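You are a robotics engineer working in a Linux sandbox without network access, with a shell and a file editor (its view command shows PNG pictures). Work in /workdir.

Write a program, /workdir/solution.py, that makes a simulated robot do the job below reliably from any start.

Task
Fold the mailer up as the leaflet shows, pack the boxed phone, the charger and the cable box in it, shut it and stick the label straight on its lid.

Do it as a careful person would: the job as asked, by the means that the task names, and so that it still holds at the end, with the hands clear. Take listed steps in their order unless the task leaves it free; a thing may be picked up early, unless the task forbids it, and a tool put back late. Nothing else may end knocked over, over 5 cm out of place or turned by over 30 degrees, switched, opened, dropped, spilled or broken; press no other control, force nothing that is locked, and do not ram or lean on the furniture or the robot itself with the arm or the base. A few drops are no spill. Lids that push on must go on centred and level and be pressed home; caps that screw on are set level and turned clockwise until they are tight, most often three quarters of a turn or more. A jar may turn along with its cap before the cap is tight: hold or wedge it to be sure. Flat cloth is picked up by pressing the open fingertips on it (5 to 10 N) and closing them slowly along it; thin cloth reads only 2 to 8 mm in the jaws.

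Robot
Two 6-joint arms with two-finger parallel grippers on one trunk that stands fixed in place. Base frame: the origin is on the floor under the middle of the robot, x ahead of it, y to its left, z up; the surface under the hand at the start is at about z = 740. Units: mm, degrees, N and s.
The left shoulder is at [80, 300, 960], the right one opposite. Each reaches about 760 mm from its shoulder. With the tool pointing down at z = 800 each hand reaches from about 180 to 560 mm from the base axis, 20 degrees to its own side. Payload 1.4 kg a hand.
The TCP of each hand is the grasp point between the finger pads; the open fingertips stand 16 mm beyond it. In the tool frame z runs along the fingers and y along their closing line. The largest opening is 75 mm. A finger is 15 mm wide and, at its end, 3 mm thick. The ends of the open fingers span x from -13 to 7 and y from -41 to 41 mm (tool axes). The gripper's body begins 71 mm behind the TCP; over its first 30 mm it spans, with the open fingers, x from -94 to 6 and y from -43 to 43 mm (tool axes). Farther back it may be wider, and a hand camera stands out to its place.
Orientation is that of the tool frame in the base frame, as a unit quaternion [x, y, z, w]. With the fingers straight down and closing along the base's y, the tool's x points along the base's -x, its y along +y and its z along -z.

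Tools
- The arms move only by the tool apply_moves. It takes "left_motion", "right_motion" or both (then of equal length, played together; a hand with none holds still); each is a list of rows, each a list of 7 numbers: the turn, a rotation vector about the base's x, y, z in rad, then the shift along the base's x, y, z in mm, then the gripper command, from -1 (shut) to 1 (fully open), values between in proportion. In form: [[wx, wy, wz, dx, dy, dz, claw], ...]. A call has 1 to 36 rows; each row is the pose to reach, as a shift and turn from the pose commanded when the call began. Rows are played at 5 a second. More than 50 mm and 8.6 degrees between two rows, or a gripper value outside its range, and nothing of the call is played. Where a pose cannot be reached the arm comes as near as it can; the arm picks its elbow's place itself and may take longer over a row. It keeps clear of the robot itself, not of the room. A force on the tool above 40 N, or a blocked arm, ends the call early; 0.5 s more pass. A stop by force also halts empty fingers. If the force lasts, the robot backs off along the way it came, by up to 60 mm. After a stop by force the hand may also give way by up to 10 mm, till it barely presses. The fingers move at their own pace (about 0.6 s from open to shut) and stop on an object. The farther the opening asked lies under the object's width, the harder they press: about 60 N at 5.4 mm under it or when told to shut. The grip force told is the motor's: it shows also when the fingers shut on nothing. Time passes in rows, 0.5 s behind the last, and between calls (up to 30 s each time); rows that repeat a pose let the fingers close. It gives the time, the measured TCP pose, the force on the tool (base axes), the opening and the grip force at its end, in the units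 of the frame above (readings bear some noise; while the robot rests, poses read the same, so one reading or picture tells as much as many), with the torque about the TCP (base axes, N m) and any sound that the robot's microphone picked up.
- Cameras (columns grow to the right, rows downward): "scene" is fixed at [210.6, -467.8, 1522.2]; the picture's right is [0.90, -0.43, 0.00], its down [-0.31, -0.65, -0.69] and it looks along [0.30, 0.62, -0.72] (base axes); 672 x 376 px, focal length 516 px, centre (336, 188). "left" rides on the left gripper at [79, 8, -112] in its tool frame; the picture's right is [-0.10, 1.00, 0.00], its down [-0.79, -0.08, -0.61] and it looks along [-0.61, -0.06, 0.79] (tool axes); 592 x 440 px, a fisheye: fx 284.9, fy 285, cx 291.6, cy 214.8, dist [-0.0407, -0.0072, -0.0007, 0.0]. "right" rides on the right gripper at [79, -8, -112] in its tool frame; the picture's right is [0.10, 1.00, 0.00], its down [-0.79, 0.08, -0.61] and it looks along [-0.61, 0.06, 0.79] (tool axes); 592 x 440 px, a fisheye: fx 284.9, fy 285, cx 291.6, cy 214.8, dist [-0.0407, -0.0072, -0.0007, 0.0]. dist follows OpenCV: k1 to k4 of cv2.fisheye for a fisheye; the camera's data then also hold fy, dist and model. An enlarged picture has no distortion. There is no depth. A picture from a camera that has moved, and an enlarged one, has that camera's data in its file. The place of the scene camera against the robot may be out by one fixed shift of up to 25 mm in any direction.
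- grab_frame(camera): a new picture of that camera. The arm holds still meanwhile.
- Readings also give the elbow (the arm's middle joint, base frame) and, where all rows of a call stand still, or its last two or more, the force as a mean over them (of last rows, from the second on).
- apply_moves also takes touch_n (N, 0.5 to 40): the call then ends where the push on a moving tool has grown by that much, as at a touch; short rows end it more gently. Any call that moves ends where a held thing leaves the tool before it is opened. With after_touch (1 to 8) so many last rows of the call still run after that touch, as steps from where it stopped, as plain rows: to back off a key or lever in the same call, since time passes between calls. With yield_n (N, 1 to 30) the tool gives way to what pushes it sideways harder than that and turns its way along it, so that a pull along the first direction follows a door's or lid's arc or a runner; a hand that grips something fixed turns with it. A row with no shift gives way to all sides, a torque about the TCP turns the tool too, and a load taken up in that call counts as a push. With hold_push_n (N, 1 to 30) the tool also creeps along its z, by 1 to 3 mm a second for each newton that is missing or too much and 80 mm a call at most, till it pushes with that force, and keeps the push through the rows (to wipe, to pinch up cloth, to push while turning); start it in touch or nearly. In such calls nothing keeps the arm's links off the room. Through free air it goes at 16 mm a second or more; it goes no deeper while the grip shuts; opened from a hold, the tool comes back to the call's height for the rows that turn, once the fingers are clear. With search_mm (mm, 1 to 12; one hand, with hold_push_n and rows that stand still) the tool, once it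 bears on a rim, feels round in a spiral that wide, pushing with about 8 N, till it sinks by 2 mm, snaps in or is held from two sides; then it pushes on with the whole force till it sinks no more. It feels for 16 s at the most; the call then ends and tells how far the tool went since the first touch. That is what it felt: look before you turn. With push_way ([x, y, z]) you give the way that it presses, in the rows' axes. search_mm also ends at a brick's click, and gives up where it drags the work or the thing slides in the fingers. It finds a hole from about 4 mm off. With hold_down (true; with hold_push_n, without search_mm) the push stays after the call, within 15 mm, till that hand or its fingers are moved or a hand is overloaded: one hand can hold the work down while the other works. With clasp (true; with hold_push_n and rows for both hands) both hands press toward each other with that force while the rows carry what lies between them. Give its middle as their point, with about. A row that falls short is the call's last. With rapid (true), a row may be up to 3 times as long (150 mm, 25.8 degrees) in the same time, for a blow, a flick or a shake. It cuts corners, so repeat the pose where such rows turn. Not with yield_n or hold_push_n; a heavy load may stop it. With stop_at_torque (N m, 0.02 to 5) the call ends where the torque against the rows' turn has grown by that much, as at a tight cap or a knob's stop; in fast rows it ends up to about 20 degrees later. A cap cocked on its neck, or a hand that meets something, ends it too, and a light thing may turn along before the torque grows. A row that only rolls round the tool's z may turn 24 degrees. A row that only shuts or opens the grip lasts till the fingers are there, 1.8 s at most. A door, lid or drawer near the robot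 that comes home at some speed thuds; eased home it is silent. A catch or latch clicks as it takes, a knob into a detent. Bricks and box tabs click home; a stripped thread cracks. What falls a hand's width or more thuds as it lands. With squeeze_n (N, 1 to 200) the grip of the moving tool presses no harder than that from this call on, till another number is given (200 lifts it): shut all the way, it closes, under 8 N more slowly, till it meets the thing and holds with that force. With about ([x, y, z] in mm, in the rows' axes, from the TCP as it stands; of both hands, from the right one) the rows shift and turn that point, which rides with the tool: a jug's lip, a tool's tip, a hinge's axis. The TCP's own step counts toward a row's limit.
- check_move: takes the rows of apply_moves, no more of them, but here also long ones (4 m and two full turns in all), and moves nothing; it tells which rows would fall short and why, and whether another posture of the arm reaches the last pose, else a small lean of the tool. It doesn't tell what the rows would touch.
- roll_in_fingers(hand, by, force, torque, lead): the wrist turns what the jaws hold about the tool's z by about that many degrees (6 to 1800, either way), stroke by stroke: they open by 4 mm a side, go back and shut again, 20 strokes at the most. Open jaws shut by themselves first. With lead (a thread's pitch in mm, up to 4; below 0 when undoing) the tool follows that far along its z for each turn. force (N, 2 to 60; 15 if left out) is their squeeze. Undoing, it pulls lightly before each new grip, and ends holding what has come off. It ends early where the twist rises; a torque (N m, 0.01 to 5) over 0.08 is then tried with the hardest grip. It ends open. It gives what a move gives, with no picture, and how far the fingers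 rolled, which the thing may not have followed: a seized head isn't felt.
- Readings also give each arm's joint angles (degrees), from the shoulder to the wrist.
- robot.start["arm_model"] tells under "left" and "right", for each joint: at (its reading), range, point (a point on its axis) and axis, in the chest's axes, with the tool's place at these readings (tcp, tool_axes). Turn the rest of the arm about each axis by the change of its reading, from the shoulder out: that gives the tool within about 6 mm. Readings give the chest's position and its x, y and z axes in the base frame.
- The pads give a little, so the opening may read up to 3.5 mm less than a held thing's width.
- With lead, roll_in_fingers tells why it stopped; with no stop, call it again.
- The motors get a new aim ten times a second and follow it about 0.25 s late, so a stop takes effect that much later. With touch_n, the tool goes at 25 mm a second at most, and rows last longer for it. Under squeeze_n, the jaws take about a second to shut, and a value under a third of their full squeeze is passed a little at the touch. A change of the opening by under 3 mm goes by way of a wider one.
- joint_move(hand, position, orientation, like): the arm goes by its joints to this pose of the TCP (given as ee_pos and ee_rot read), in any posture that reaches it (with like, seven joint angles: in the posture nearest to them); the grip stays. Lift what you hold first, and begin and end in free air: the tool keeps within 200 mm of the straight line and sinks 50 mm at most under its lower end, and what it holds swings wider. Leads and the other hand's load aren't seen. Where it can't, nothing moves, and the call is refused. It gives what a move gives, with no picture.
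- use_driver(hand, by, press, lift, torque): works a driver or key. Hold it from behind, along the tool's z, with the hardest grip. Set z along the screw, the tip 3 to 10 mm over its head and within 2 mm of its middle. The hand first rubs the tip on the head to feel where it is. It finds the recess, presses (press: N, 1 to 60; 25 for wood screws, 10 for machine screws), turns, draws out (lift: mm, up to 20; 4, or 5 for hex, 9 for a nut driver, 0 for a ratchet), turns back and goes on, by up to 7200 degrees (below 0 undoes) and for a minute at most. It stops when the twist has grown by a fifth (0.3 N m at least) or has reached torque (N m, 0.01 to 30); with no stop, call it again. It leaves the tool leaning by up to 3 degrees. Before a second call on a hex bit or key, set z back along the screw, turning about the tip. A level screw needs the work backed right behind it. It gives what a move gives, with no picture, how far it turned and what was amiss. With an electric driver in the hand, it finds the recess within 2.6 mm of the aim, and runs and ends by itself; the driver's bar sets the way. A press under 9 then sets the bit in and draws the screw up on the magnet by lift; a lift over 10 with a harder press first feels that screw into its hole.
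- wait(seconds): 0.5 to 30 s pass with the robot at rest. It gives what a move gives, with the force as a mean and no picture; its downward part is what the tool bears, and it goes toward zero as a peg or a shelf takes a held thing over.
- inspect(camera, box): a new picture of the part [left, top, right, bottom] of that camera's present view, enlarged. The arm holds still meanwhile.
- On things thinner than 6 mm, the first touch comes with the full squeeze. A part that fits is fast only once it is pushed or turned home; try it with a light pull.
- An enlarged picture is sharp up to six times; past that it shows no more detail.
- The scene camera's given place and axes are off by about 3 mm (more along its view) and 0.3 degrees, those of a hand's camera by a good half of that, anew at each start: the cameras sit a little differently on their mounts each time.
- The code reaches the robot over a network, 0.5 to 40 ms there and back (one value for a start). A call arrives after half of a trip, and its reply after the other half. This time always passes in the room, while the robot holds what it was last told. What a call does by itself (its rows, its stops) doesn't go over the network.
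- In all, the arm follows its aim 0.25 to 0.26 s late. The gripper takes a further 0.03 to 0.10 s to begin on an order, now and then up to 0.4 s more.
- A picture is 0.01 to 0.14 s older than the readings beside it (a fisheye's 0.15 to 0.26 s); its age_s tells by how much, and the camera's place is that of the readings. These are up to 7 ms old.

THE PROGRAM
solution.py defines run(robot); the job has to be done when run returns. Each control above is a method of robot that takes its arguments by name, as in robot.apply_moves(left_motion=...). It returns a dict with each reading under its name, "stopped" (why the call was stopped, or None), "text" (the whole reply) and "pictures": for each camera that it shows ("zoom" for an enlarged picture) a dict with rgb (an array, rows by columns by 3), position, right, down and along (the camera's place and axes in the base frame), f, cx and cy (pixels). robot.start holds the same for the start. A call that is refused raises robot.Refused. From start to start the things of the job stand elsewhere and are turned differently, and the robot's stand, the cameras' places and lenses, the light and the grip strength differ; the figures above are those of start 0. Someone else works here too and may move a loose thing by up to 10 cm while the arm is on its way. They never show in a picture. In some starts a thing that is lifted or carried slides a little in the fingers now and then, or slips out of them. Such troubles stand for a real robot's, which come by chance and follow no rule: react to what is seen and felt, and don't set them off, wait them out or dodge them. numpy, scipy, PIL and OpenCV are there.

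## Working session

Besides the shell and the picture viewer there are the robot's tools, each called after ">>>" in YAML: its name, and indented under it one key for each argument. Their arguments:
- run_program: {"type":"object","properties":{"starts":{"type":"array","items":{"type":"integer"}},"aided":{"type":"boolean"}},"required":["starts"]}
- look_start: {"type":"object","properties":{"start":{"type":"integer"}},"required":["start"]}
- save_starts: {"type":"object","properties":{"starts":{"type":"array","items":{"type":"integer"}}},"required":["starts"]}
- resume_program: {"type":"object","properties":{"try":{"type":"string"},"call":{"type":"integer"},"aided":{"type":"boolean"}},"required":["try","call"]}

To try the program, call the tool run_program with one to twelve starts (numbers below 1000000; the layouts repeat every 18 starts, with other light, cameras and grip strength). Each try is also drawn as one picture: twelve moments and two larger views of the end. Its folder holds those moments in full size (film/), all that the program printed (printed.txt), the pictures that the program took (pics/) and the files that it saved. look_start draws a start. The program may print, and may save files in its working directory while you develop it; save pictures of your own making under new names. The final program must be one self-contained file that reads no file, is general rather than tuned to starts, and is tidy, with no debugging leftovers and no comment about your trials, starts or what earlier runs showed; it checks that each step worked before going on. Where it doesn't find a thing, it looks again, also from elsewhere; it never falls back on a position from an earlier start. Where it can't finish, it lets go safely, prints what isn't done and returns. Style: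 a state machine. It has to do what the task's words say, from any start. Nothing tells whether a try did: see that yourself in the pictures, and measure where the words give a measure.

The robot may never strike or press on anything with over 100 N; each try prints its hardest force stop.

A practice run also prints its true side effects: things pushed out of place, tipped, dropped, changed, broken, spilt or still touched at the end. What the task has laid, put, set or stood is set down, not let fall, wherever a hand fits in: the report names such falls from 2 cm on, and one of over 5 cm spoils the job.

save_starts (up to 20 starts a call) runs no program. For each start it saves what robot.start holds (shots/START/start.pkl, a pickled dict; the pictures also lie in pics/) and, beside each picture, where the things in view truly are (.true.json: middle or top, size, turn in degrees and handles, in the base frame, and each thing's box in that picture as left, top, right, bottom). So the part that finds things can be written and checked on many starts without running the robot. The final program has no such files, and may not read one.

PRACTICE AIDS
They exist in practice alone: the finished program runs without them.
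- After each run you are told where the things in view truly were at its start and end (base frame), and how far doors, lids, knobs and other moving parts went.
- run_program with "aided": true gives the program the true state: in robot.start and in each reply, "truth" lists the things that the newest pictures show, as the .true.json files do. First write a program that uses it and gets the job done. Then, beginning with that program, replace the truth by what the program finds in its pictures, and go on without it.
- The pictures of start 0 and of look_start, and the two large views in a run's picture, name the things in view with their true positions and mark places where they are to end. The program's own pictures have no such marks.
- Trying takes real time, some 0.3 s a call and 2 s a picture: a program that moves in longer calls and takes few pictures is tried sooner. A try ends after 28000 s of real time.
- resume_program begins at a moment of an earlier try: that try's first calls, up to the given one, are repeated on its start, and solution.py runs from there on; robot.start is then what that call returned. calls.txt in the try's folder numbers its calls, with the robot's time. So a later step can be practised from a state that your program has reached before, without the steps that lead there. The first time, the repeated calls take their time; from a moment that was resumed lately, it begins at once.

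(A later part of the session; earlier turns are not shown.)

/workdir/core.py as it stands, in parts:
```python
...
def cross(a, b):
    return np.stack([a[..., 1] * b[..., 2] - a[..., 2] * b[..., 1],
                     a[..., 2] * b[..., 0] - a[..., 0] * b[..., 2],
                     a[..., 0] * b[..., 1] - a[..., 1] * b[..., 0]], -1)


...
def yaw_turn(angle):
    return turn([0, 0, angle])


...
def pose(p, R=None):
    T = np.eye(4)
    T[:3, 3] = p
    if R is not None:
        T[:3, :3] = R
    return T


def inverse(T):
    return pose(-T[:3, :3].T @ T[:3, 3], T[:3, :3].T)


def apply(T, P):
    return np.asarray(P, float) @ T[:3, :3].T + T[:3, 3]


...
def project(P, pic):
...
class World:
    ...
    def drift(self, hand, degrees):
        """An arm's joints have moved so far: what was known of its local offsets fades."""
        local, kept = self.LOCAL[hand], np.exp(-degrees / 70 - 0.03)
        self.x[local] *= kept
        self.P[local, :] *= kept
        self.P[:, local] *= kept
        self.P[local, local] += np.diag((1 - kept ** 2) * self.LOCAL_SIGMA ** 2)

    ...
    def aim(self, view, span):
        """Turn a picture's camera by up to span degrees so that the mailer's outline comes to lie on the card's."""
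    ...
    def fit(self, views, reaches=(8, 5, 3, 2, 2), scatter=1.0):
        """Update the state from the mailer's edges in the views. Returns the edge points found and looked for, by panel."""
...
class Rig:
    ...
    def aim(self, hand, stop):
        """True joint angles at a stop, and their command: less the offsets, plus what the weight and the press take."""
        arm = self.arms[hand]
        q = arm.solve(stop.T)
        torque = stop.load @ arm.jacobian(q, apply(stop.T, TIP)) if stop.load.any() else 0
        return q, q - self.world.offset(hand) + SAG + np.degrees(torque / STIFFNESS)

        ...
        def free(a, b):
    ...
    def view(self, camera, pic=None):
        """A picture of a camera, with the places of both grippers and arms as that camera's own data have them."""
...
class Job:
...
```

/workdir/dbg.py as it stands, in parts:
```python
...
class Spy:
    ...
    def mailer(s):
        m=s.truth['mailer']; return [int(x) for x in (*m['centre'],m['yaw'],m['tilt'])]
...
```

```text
truly, parts that move: mailer right front ear turns from 90 (shut) to 0 (open) degrees: -0 at the start, -0 to -0 on the way, -0 at the end; mailer right outer wall turns from 90 (shut) to 0 (open) degrees: -0 at the start, -0 to -0 on the way, -0 at the end; mailer right wall top turns from 90 (shut) to 0 (open) degrees: 0 at the start, 0 to 0 on the way, 0 at the end; mailer right inner wall turns from 90 (shut) to 0 (open) degrees: 0 at the start, 0 to 0 on the way, 0 at the end; mailer front wall turns from 90 (shut) to 0 (open) degrees: 0 at the start, 0 to 0 on the way, 0 at the end; mailer right back ear turns from 90 (shut) to 0 (open) degrees: 0 at the start, 0 to 0 on the way, 0 at the end; mailer back wall turns from 90 (shut) to 0 (open) degrees: -0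 at the start, -0 to -0 on the way, -0 at the end; mailer left front ear turns from 90 (shut) to 0 (open) degrees: -0 at the start, -0 to -0 on the way, -0 at the end
cal 663 686 [-123.7  467.9  -75.5  739.2] [465, -72, 741, -123, 0]

start 14: the program ran to its end; ended at 16 s after 20 calls; force stops 0; side effects: none; picture: runs/082_start14/film.png
truly, at the start (base frame, mm): mailer middle [352.0, -63.0, 741.0], turned 14.0 degrees; boxed phone middle [299.0, 326.0, 750.0], turned -86.0 degrees; mailer inside top [351.0, -59.0, 743.0], turned 14.0 degrees; charger middle [501.0, 255.0, 753.0], turned -21.0 degrees; cable box middle [525.0, 396.0, 749.0], turned -116.0 degrees; label middle [224.0, -308.0, 815.0], turned -119.0 degrees; mailer front wall middle [373.0, -147.0, 741.0], turned to 0.0 degrees (shut 90.0, open 0.0); mailer left outer wall middle [229.0, -93.0, 741.0], turned to -0.0 degrees (shut 90.0, open 0.0); mailer left front ear middle [257.0, -174.0, 741.0], turned to -0.0 degrees (shut 90.0, open 0.0); mailer left wall top middle [198.0, -101.0, 741.0], turned to -0.0 degrees (shut 90.0, open 0.0); mailer tuck flap middle [291.0, 184.0, 741.0], turned to -0.0 degrees (shut 90.0, open 0.0); mailer back wall middle [331.0, 22.0, 741.0], turned to -0.0 degrees (shut 90.0, open 0.0); mailer left back ear middle [216.0, -8.0, 741.0], turned to 0.0 degrees (shut 90.0, open 0.0); mailer left inner wall middle [166.0, -108.0, 741.0], turned to 0.0 degrees (shut 90.0, open 0.0); mailer right front ear middle [487.0, -117.0, 741.0], turned to -0.0 degrees (shut 90.0, open 0.0); mailer lid middle [310.0, 105.0, 741.0], turned to -0.0 degrees (shut 90.0, open 0.0)
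truly, at the end (base frame, mm): mailer middle [352.0, -63.0, 741.0], turned 14.0 degrees; boxed phone middle [299.0, 326.0, 750.0], turned -86.0 degrees; mailer inside top [351.0, -59.0, 743.0], turned 14.0 degrees; charger middle [501.0, 255.0, 753.0], turned -21.0 degrees; cable box middle [525.0, 396.0, 749.0], turned -116.0 degrees; label middle [224.0, -308.0, 815.0], turned -119.0 degrees; mailer front wall middle [373.0, -147.0, 741.0], turned to 0.0 degrees (shut 90.0, open 0.0); mailer back wall middle [331.0, 22.0, 741.0], turned to -0.0 degrees (shut 90.0, open 0.0); mailer right back ear middle [446.0, 49.0, 741.0], turned to 0.0 degrees (shut 90.0, open 0.0); mailer lid middle [310.0, 105.0, 741.0], turned to -0.0 degrees (shut 90.0, open 0.0); mailer right lid wing middle [414.0, 131.0, 741.0], turned to 0.0 degrees (shut 90.0, open 0.0); mailer right front ear middle [487.0, -117.0, 741.0], turned to -0.0 degrees (shut 90.0, open 0.0); mailer left front ear middle [257.0, -174.0, 741.0], turned to -0.0 degrees (shut 90.0, open 0.0); mailer right outer wall middle [474.0, -32.0, 741.0], turned to -0.0 degrees (shut 90.0, open 0.0); mailer left outer wall middle [229.0, -93.0, 741.0], turned to -0.0 degrees (shut 90.0, open 0.0); mailer right wall top middle [506.0, -24.0, 741.0], turned to 0.0 degrees (shut 90.0, open 0.0)
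truly, parts that move: mailer front wall turns from 90 (shut) to 0 (open) degrees: 0 at the start, 0 to 0 on the way, 0 at the end; mailer left outer wall turns from 90 (shut) to 0 (open) degrees: -0 at the start, -0 to -0 on the way, -0 at the end; mailer left front ear turns from 90 (shut) to 0 (open) degrees: -0 at the start, -0 to -0 on the way, -0 at the end; mailer left wall top turns from 90 (shut) to 0 (open) degrees: -0 at the start, -0 to -0 on the way, -0 at the end; mailer tuck flap turns from 90 (shut) to 0 (open) degrees: -0 at the start, -0 to -0 on the way, -0 at the end; mailer back wall turns from 90 (shut) to 0 (open) degrees: -0 at the start, -0 to -0 on the way, -0 at the end; mailer left back ear turns from 90 (shut) to 0 (open) degrees: 0 at the start, 0 to 0 on the way, 0 at the end; mailer left inner wall turns from 90 (shut) to 0 (open) degrees: 0 at the start, 0 to 0 on the way, 0 at the end
cal 512 559 [ 14.5 340.5 -53.5 739.4] [352, -63, 741, 14, 0]

start 16: the program ran to its end; ended at 16 s after 20 calls; force stops 0; side effects: none; picture: runs/082_start16/film.png
truly, at the start (base frame, mm): mailer middle [467.0, 133.0, 741.0], turned -100.0 degrees; boxed phone middle [614.0, 490.0, 750.0], turned -148.0 degrees; mailer inside top [471.0, 132.0, 743.0], turned -100.0 degrees; charger middle [382.0, 364.0, 753.0], turned -105.0 degrees; cable box middle [728.0, 330.0, 749.0], turned 109.0 degrees; label middle [566.0, -164.0, 815.0], turned -86.0 degrees; mailer left front ear middle [403.0, 264.0, 741.0], turned to -0.0 degrees (shut 90.0, open 0.0); mailer right front ear middle [362.0, 31.0, 741.0], turned to -0.0 degrees (shut 90.0, open 0.0); mailer front wall middle [382.0, 148.0, 741.0], turned to 0.0 degrees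 (shut 90.0, open 0.0); mailer right inner wall middle [434.0, -55.0, 741.0], turned to 0.0 degrees (shut 90.0, open 0.0); mailer left outer wall middle [489.0, 257.0, 741.0], turned to -0.0 degrees (shut 90.0, open 0.0); mailer right wall top middle [440.0, -24.0, 741.0], turned to 0.0 degrees (shut 90.0, open 0.0); mailer left wall top middle [494.0, 289.0, 741.0], turned to 0.0 degrees (shut 90.0, open 0.0); mailer right outer wall middle [446.0, 9.0, 741.0], turned to -0.0 degrees (shut 90.0, open 0.0); mailer left inner wall middle [500.0, 321.0, 741.0], turned to 0.0 degrees (shut 90.0, open 0.0); mailer left back ear middle [572.0, 235.0, 741.0], turned to 0.0 degrees (shut 90.0, open 0.0)
truly, at the end (base frame, mm): mailer middle [467.0, 133.0, 741.0], turned -100.0 degrees; boxed phone middle [614.0, 490.0, 750.0], turned -148.0 degrees; mailer inside top [471.0, 132.0, 743.0], turned -100.0 degrees; charger middle [382.0, 364.0, 753.0], turned -105.0 degrees; cable box middle [728.0, 330.0, 749.0], turned 109.0 degrees; label middle [566.0, -164.0, 815.0], turned -86.0 degrees; mailer right wall top middle [440.0, -24.0, 741.0], turned to 0.0 degrees (shut 90.0, open 0.0); mailer right outer wall middle [446.0, 9.0, 741.0], turned to -0.0 degrees (shut 90.0, open 0.0); mailer right inner wall middle [434.0, -55.0, 741.0], turned to 0.0 degrees (shut 90.0, open 0.0); mailer front wall middle [382.0, 148.0, 741.0], turned to 0.0 degrees (shut 90.0, open 0.0); mailer right back ear middle [531.0, 2.0, 741.0], turned to 0.0 degrees (shut 90.0, open 0.0); mailer back wall middle [553.0, 118.0, 741.0], turned to -0.0 degrees (shut 90.0, open 0.0); mailer left outer wall middle [489.0, 257.0, 741.0], turned to -0.0 degrees (shut 90.0, open 0.0); mailer right front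 ear middle [362.0, 31.0, 741.0], turned to -0.0 degrees (shut 90.0, open 0.0); mailer left front ear middle [403.0, 264.0, 741.0], turned to -0.0 degrees (shut 90.0, open 0.0); mailer left back ear middle [572.0, 235.0, 741.0], turned to 0.0 degrees (shut 90.0, open 0.0)
truly, parts that move: mailer left front ear turns from 90 (shut) to 0 (open) degrees: -0 at the start, -0 to -0 on the way, -0 at the end; mailer right front ear turns from 90 (shut) to 0 (open) degrees: -0 at the start, -0 to -0 on the way, -0 at the end; mailer front wall turns from 90 (shut) to 0 (open) degrees: 0 at the start, 0 to 0 on the way, 0 at the end; mailer right inner wall turns from 90 (shut) to 0 (open) degrees: 0 at the start, 0 to 0 on the way, 0 at the end; mailer left outer wall turns from 90 (shut) to 0 (open) degrees: -0 at the start, -0 to -0 on the way, -0 at the end; mailer right wall top turns from 90 (shut) to 0 (open) degrees: 0 at the start, 0 to 0 on the way, 0 at the end; mailer left wall top turns from 90 (shut) to 0 (open) degrees: 0 at the start, 0 to 0 on the way, 0 at the end; mailer right outer wall turns from 90 (shut) to 0 (open) degrees: -0 at the start, -0 to -0 on the way, -0 at the end
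cal 677 710 [-100.2  470.6  128.5  739.1] [467, 133, 741, -100, 0]

start 17: the program ran to its end; ended at 15 s after 20 calls; force stops 0; side effects: none; picture: runs/082_start17/film.png
truly, at the start (base frame, mm): mailer middle [272.0, 4.0, 741.0], turned -114.0 degrees; boxed phone middle [386.0, 289.0, 750.0], turned -13.0 degrees; mailer inside top [276.0, 3.0, 743.0], turned -114.0 degrees; charger middle [600.0, 199.0, 753.0], turned 106.0 degrees; cable box middle [498.0, 134.0, 749.0], turned 142.0 degrees; label middle [430.0, -373.0, 815.0], turned -97.0 degrees; mailer left inner wall middle [349.0, 179.0, 741.0], turned to 0.0 degrees (shut 90.0, open 0.0); mailer left wall top middle [336.0, 150.0, 741.0], turned to 0.0 degrees (shut 90.0, open 0.0); mailer left outer wall middle [323.0, 120.0, 741.0], turned to -0.0 degrees (shut 90.0, open 0.0); mailer left back ear middle [398.0, 78.0, 741.0], turned to 0.0 degrees (shut 90.0, open 0.0); mailer right outer wall middle [221.0, -111.0, 741.0], turned to -0.0 degrees (shut 90.0, open 0.0); mailer left front ear middle [242.0, 147.0, 741.0], turned to -0.0 degrees (shut 90.0, open 0.0); mailer right wall top middle [208.0, -141.0, 741.0], turned to 0.0 degrees (shut 90.0, open 0.0); mailer right back ear middle [303.0, -139.0, 741.0], turned to 0.0 degrees (shut 90.0, open 0.0); mailer right inner wall middle [195.0, -171.0, 741.0], turned to 0.0 degrees (shut 90.0, open 0.0); mailer right front ear middle [146.0, -69.0, 741.0], turned to -0.0 degrees (shut 90.0, open 0.0)
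truly, at the end (base frame, mm): mailer middle [272.0, 4.0, 741.0], turned -114.0 degrees; boxed phone middle [386.0, 289.0, 750.0], turned -13.0 degrees; mailer inside top [276.0, 3.0, 743.0], turned -114.0 degrees; charger middle [600.0, 199.0, 753.0], turned 106.0 degrees; cable box middle [498.0, 134.0, 749.0], turned 142.0 degrees; label middle [430.0, -373.0, 815.0], turned -97.0 degrees; mailer right back ear middle [303.0, -139.0, 741.0], turned to 0.0 degrees (shut 90.0, open 0.0); mailer left outer wall middle [323.0, 120.0, 741.0], turned to -0.0 degrees (shut 90.0, open 0.0); mailer left back ear middle [398.0, 78.0, 741.0], turned to 0.0 degrees (shut 90.0, open 0.0); mailer back wall middle [352.0, -31.0, 741.0], turned to -0.0 degrees (shut 90.0, open 0.0); mailer left wall top middle [336.0, 150.0, 741.0], turned to 0.0 degrees (shut 90.0, open 0.0); mailer right lid wing middle [388.0, -163.0, 741.0], turned to 0.0 degrees (shut 90.0, open 0.0); mailer left inner wall middle [349.0, 179.0, 741.0], turned to 0.0 degrees (shut 90.0, open 0.0); mailer lid middle [430.0, -65.0, 741.0], turned to -0.0 degrees (shut 90.0, open 0.0); mailer right outer wall middle [221.0, -111.0, 741.0], turned to -0.0 degrees (shut 90.0, open 0.0); mailer left front ear middle [242.0, 147.0, 741.0], turned to -0.0 degrees (shut 90.0, open 0.0)
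truly, parts that move: mailer left inner wall turns from 90 (shut) to 0 (open) degrees: 0 at the start, 0 to 0 on the way, 0 at the end; mailer left wall top turns from 90 (shut) to 0 (open) degrees: 0 at the start, 0 to 0 on the way, 0 at the end; mailer left outer wall turns from 90 (shut) to 0 (open) degrees: -0 at the start, -0 to -0 on the way, -0 at the end; mailer left back ear turns from 90 (shut) to 0 (open) degrees: 0 at the start, 0 to 0 on the way, 0 at the end; mailer right outer wall turns from 90 (shut) to 0 (open) degrees: -0 at the start, -0 to -0 on the way, -0 at the end; mailer left front ear turns from 90 (shut) to 0 (open) degrees: -0 at the start, -0 to -0 on the way, -0 at the end; mailer right wall top turns from 90 (shut) to 0 (open) degrees: 0 at the start, 0 to 0 on the way, 0 at the end; mailer right back ear turns from 90 (shut) to 0 (open) degrees: 0 at the start, 0 to 0 on the way, 0 at the end
cal 595 606 [-113.3  280.1    4.1  738.7] [272, 4, 741, -114, 0]
```

```bash
cd /workdir && cat > rp.py <<'EOF'
"""replay of the survey recordings"""
from dbg import *
STARTS=(0,1,3,5,7,9,11,13,14,16,17)
class Fk:
    class Refused(Exception): pass
    def __init__(s,st): s.start=st
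def load(n):
    st,rec,T=pickle.load(open(f'/workdir/runs/082_start{n}/rec.pkl','rb'))
    job=Job(Fk(st)); return job,rec,T
def shot(job,r):
    c,pic,arms,fresh=r; rig=job.rig
    for h,(q,way,reading,op) in arms.items():
        a=rig.arms[h]
        if np.abs(a.q-q).max()>.25: rig.world.drift(h,np.linalg.norm(a.q-q))
        a.q,a.way,a.reading,a.opening=q,way,reading,op
    return rig.view(c,pic)
def calibrated(n):
    job,rec,T=load(n); w=job.world; V=[shot(job,r) for r in rec[:10]]
    vs=V[:5]+[V[9]]
    m=T['mailer']; w.x[30:33]=[m['yaw'],*m['centre'][:2]]
    for v in vs: w.aim(v,8 if v.camera!='scene' else 2)
    v=vs[2]; w.x[27:30]=cross(np.radians(v.rest[:3]),w.mailer[:3,3]-v.raw['position']); v.rest[:]=0; vs[-1].rest[:]=0
    w.fit(vs,(12,8,5,3,2,2))
    for k in (10,12,14):
        vs=[shot(job,r) for r in rec[k:k+2]]; V+=vs
        for v in vs: w.aim(v,3)
        w.fit(vs)
    return job,V,T
EOF
python - <<'EOF'
from rp import *
job,V,T=calibrated(16)
cv2.imwrite('tmp.png',cv2.resize(np.vstack([np.hstack([V[k].raw['rgb'][...,::-1] for k in ks]) for ks in ((3,5,7),(4,6,8))]),None,fx=.8,fy=.8))
EOF
```

```text
(no output)
```

View /workdir/tmp.png

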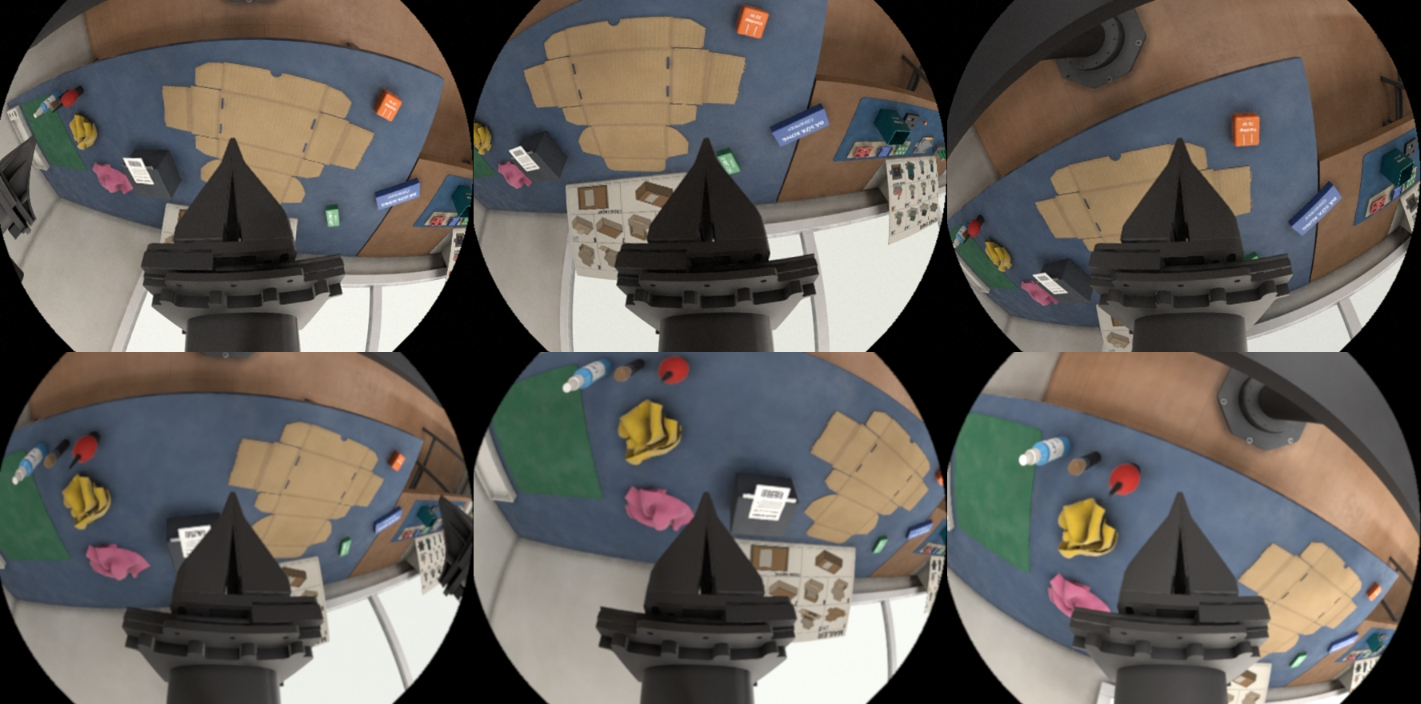

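```bash
cd /workdir && cat > t_col.py <<'EOF'
from rp import *
import collections
S=collections.defaultdict(list); out=[]
for n in STARTS:
    job,V,T=calibrated(n); w=job.world
    for v in V:
        pic=w.pic(v); ok=v.maps[...,3]>.99; C=v.colour; r,g,b=C.transpose(2,0,1)
        blue=ok&(b>1.25*r)&(b>1.08*g)&(b<2.6*r)&(b>35)
        if blue.sum()<500: print(n,v.camera,'no table'); continue
        ref=np.median(C[blue],0); S['ref'].append(ref); S['ref ratio'].append(ref/ref[1]*100)
        m=T['mailer']; D=w.mailer@inverse(pose(m['centre'],yaw_turn(m['yaw'])))
        for name in ('boxed phone','charger','cable box','label','mailer','feeder'):
            t=T.get(name,T['label']); G=D@pose(t['centre'],yaw_turn(t['yaw'])); h=vec(*t['size'])/2
            if name=='feeder': G=G@pose((0,75,-1)); h=vec(50,20,0)
            P=apply(G,[(a*h[0],c*h[1],h[2]) for a in np.linspace(-.6,.6,6) for c in np.linspace(-.7,.7,8)])
            if np.linalg.norm(P[0]-pic['position'])>(600 if v.camera!='scene' else 2000) or (P[0]-pic['position'])@pic['along']<50: continue
            px=project(P,pic).round().astype(int)
            if px.min()<0 or px[:,0].max()>=C.shape[1] or px[:,1].max()>=C.shape[0] or not ok[px[:,1],px[:,0]].all(): continue
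            c=np.median(C[px[:,1],px[:,0]],0); S[name+('S' if v.camera=='scene' else '')].append(c/ref*100)
for k,v in sorted(S.items()):
    v=np.array(v); print(k,len(v),*np.percentile(v,(3,50,97),axis=0).round().astype(int), 'r/g',np.percentile(v[:,0]/v[:,1]*100,(3,50,97)).round(),'b/g',np.percentile(v[:,2]/v[:,1]*100,(3,50,97)).round())
EOF
python t_col.py
```

```text
boxed phone 57 [103 114 150] [153 154 176] [219 203 206] r/g [ 89. 101. 108.] b/g [102. 113. 135.]
boxed phoneS 14 [60 66 82] [131 140 169] [168 162 184] r/g [ 83.  96. 106.] b/g [103. 119. 136.]
cable box 53 [ 96 116  84] [167 207 136] [269 270 202] r/g [ 63.  84. 102.] b/g [59. 67. 76.]
cable boxS 15 [139 189 116] [181 216 147] [217 241 169] r/g [73. 83. 92.] b/g [62. 68. 72.]
charger 67 [198  86  39] [315 169 105] [359 200 148] r/g [154. 185. 231.] b/g [44. 62. 74.]
chargerS 15 [306 137  54] [316 171 101] [356 189 129] r/g [168. 194. 231.] b/g [39. 56. 69.]
feeder 53 [80 73 63] [99 88 76] [133 118 102] r/g [107. 113. 116.] b/g [83. 87. 90.]
feederS 10 [93 84 74] [106  95  83] [116 103  91] r/g [109. 111. 113.] b/g [87. 88. 89.]
label 52 [251 210 169] [305 256 206] [347 293 239] r/g [115. 119. 121.] b/g [79. 80. 83.]
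labelS 11 [291 248 197] [303 263 214] [338 285 231] r/g [115. 119. 121.] b/g [79. 81. 84.]
mailer 80 [186 135  83] [232 165 100] [267 190 117] r/g [136. 140. 144.] b/g [60. 61. 63.]
mailerS 18 [217 155  94] [252 176 108] [289 204 123] r/g [138. 140. 144.] b/g [60. 61. 62.]
ref 176 [53 63 77] [70 83 98] [ 92 106 126] r/g [81. 86. 90.] b/g [112. 119. 128.]
ref ratio 176 [ 81 100 112] [ 86 100 119] [ 90 100 128] r/g [81. 86. 90.] b/g [112. 119. 128.]
```

```bash
cd /workdir && cat > t_map.py <<'EOF'
from rp import *
CELL=5.
GRID=np.stack(np.meshgrid(np.arange(80,900,CELL),np.arange(-700,700,CELL),indexing='ij'),-1)
def tints(v):
    C=v.colour+3; r,g,b=C.transpose(2,0,1); blue=(v.maps[...,3]>.99)&(b>1.25*r)&(b>1.08*g)&(b<2.6*r)&(b>35)
    L=np.log(C/np.median(C[blue],0))
    return np.dstack([L[...,0]-L[...,1],L[...,2]-L[...,1],L[...,1],v.maps[...,3]]).astype(np.float32)
def above(w,v,z=740):
    pic=w.pic(v); P=np.dstack([GRID,np.full(GRID.shape[:2],z)]); px=project(P.reshape(-1,3),pic).astype(np.float32).reshape(*GRID.shape)
    m=cv2.remap(tints(v),px[...,0],px[...,1],cv2.INTER_LINEAR); rgb=cv2.remap(v.raw['rgb'],px[...,0],px[...,1],cv2.INTER_LINEAR)
    d=P-pic['position']; m[...,3]*=(d@pic['along']>0)&(np.hypot(d[...,0],d[...,1])<-2.2*d[...,2])
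    return m,rgb,np.hypot(d[...,0],d[...,1])/-d[...,2]
ims=[]
for n in STARTS:
    job,V,T=calibrated(n); w=job.world
    best=np.full(GRID.shape[:2],9.); im=np.zeros((*GRID.shape[:2],3),np.uint8); free=np.zeros(GRID.shape[:2]); seen=free.copy()
    for v in V[3:10]:
        w.aim(v,2) if v.camera!='scene' else 0
        m,rgb,sl=above(w,v); ok=m[...,3]>.99; take=ok&(sl+(v.camera=='scene')<best); im[take]=rgb[take]; best[take]=sl[take]+(v.camera=='scene')
        free+=ok&(np.hypot(m[...,0],m[...,1])<0.11)&(m[...,2]<0.5); seen+=ok
    f=np.dstack([(free>0)*160+(free>1)*95]*2+[(seen==0)*255]).astype(np.uint8)
    ims.append(np.vstack([im[::-1,::-1,::-1],f[::-1,::-1]]))
ims.append(ims[0]*0)
cv2.imwrite('tmp.png',cv2.resize(np.vstack([np.hstack(ims[i:i+4]) for i in (0,4,8)]),None,fx=1.25,fy=1.25))
EOF
python t_map.py
```

```text
(no output)
```

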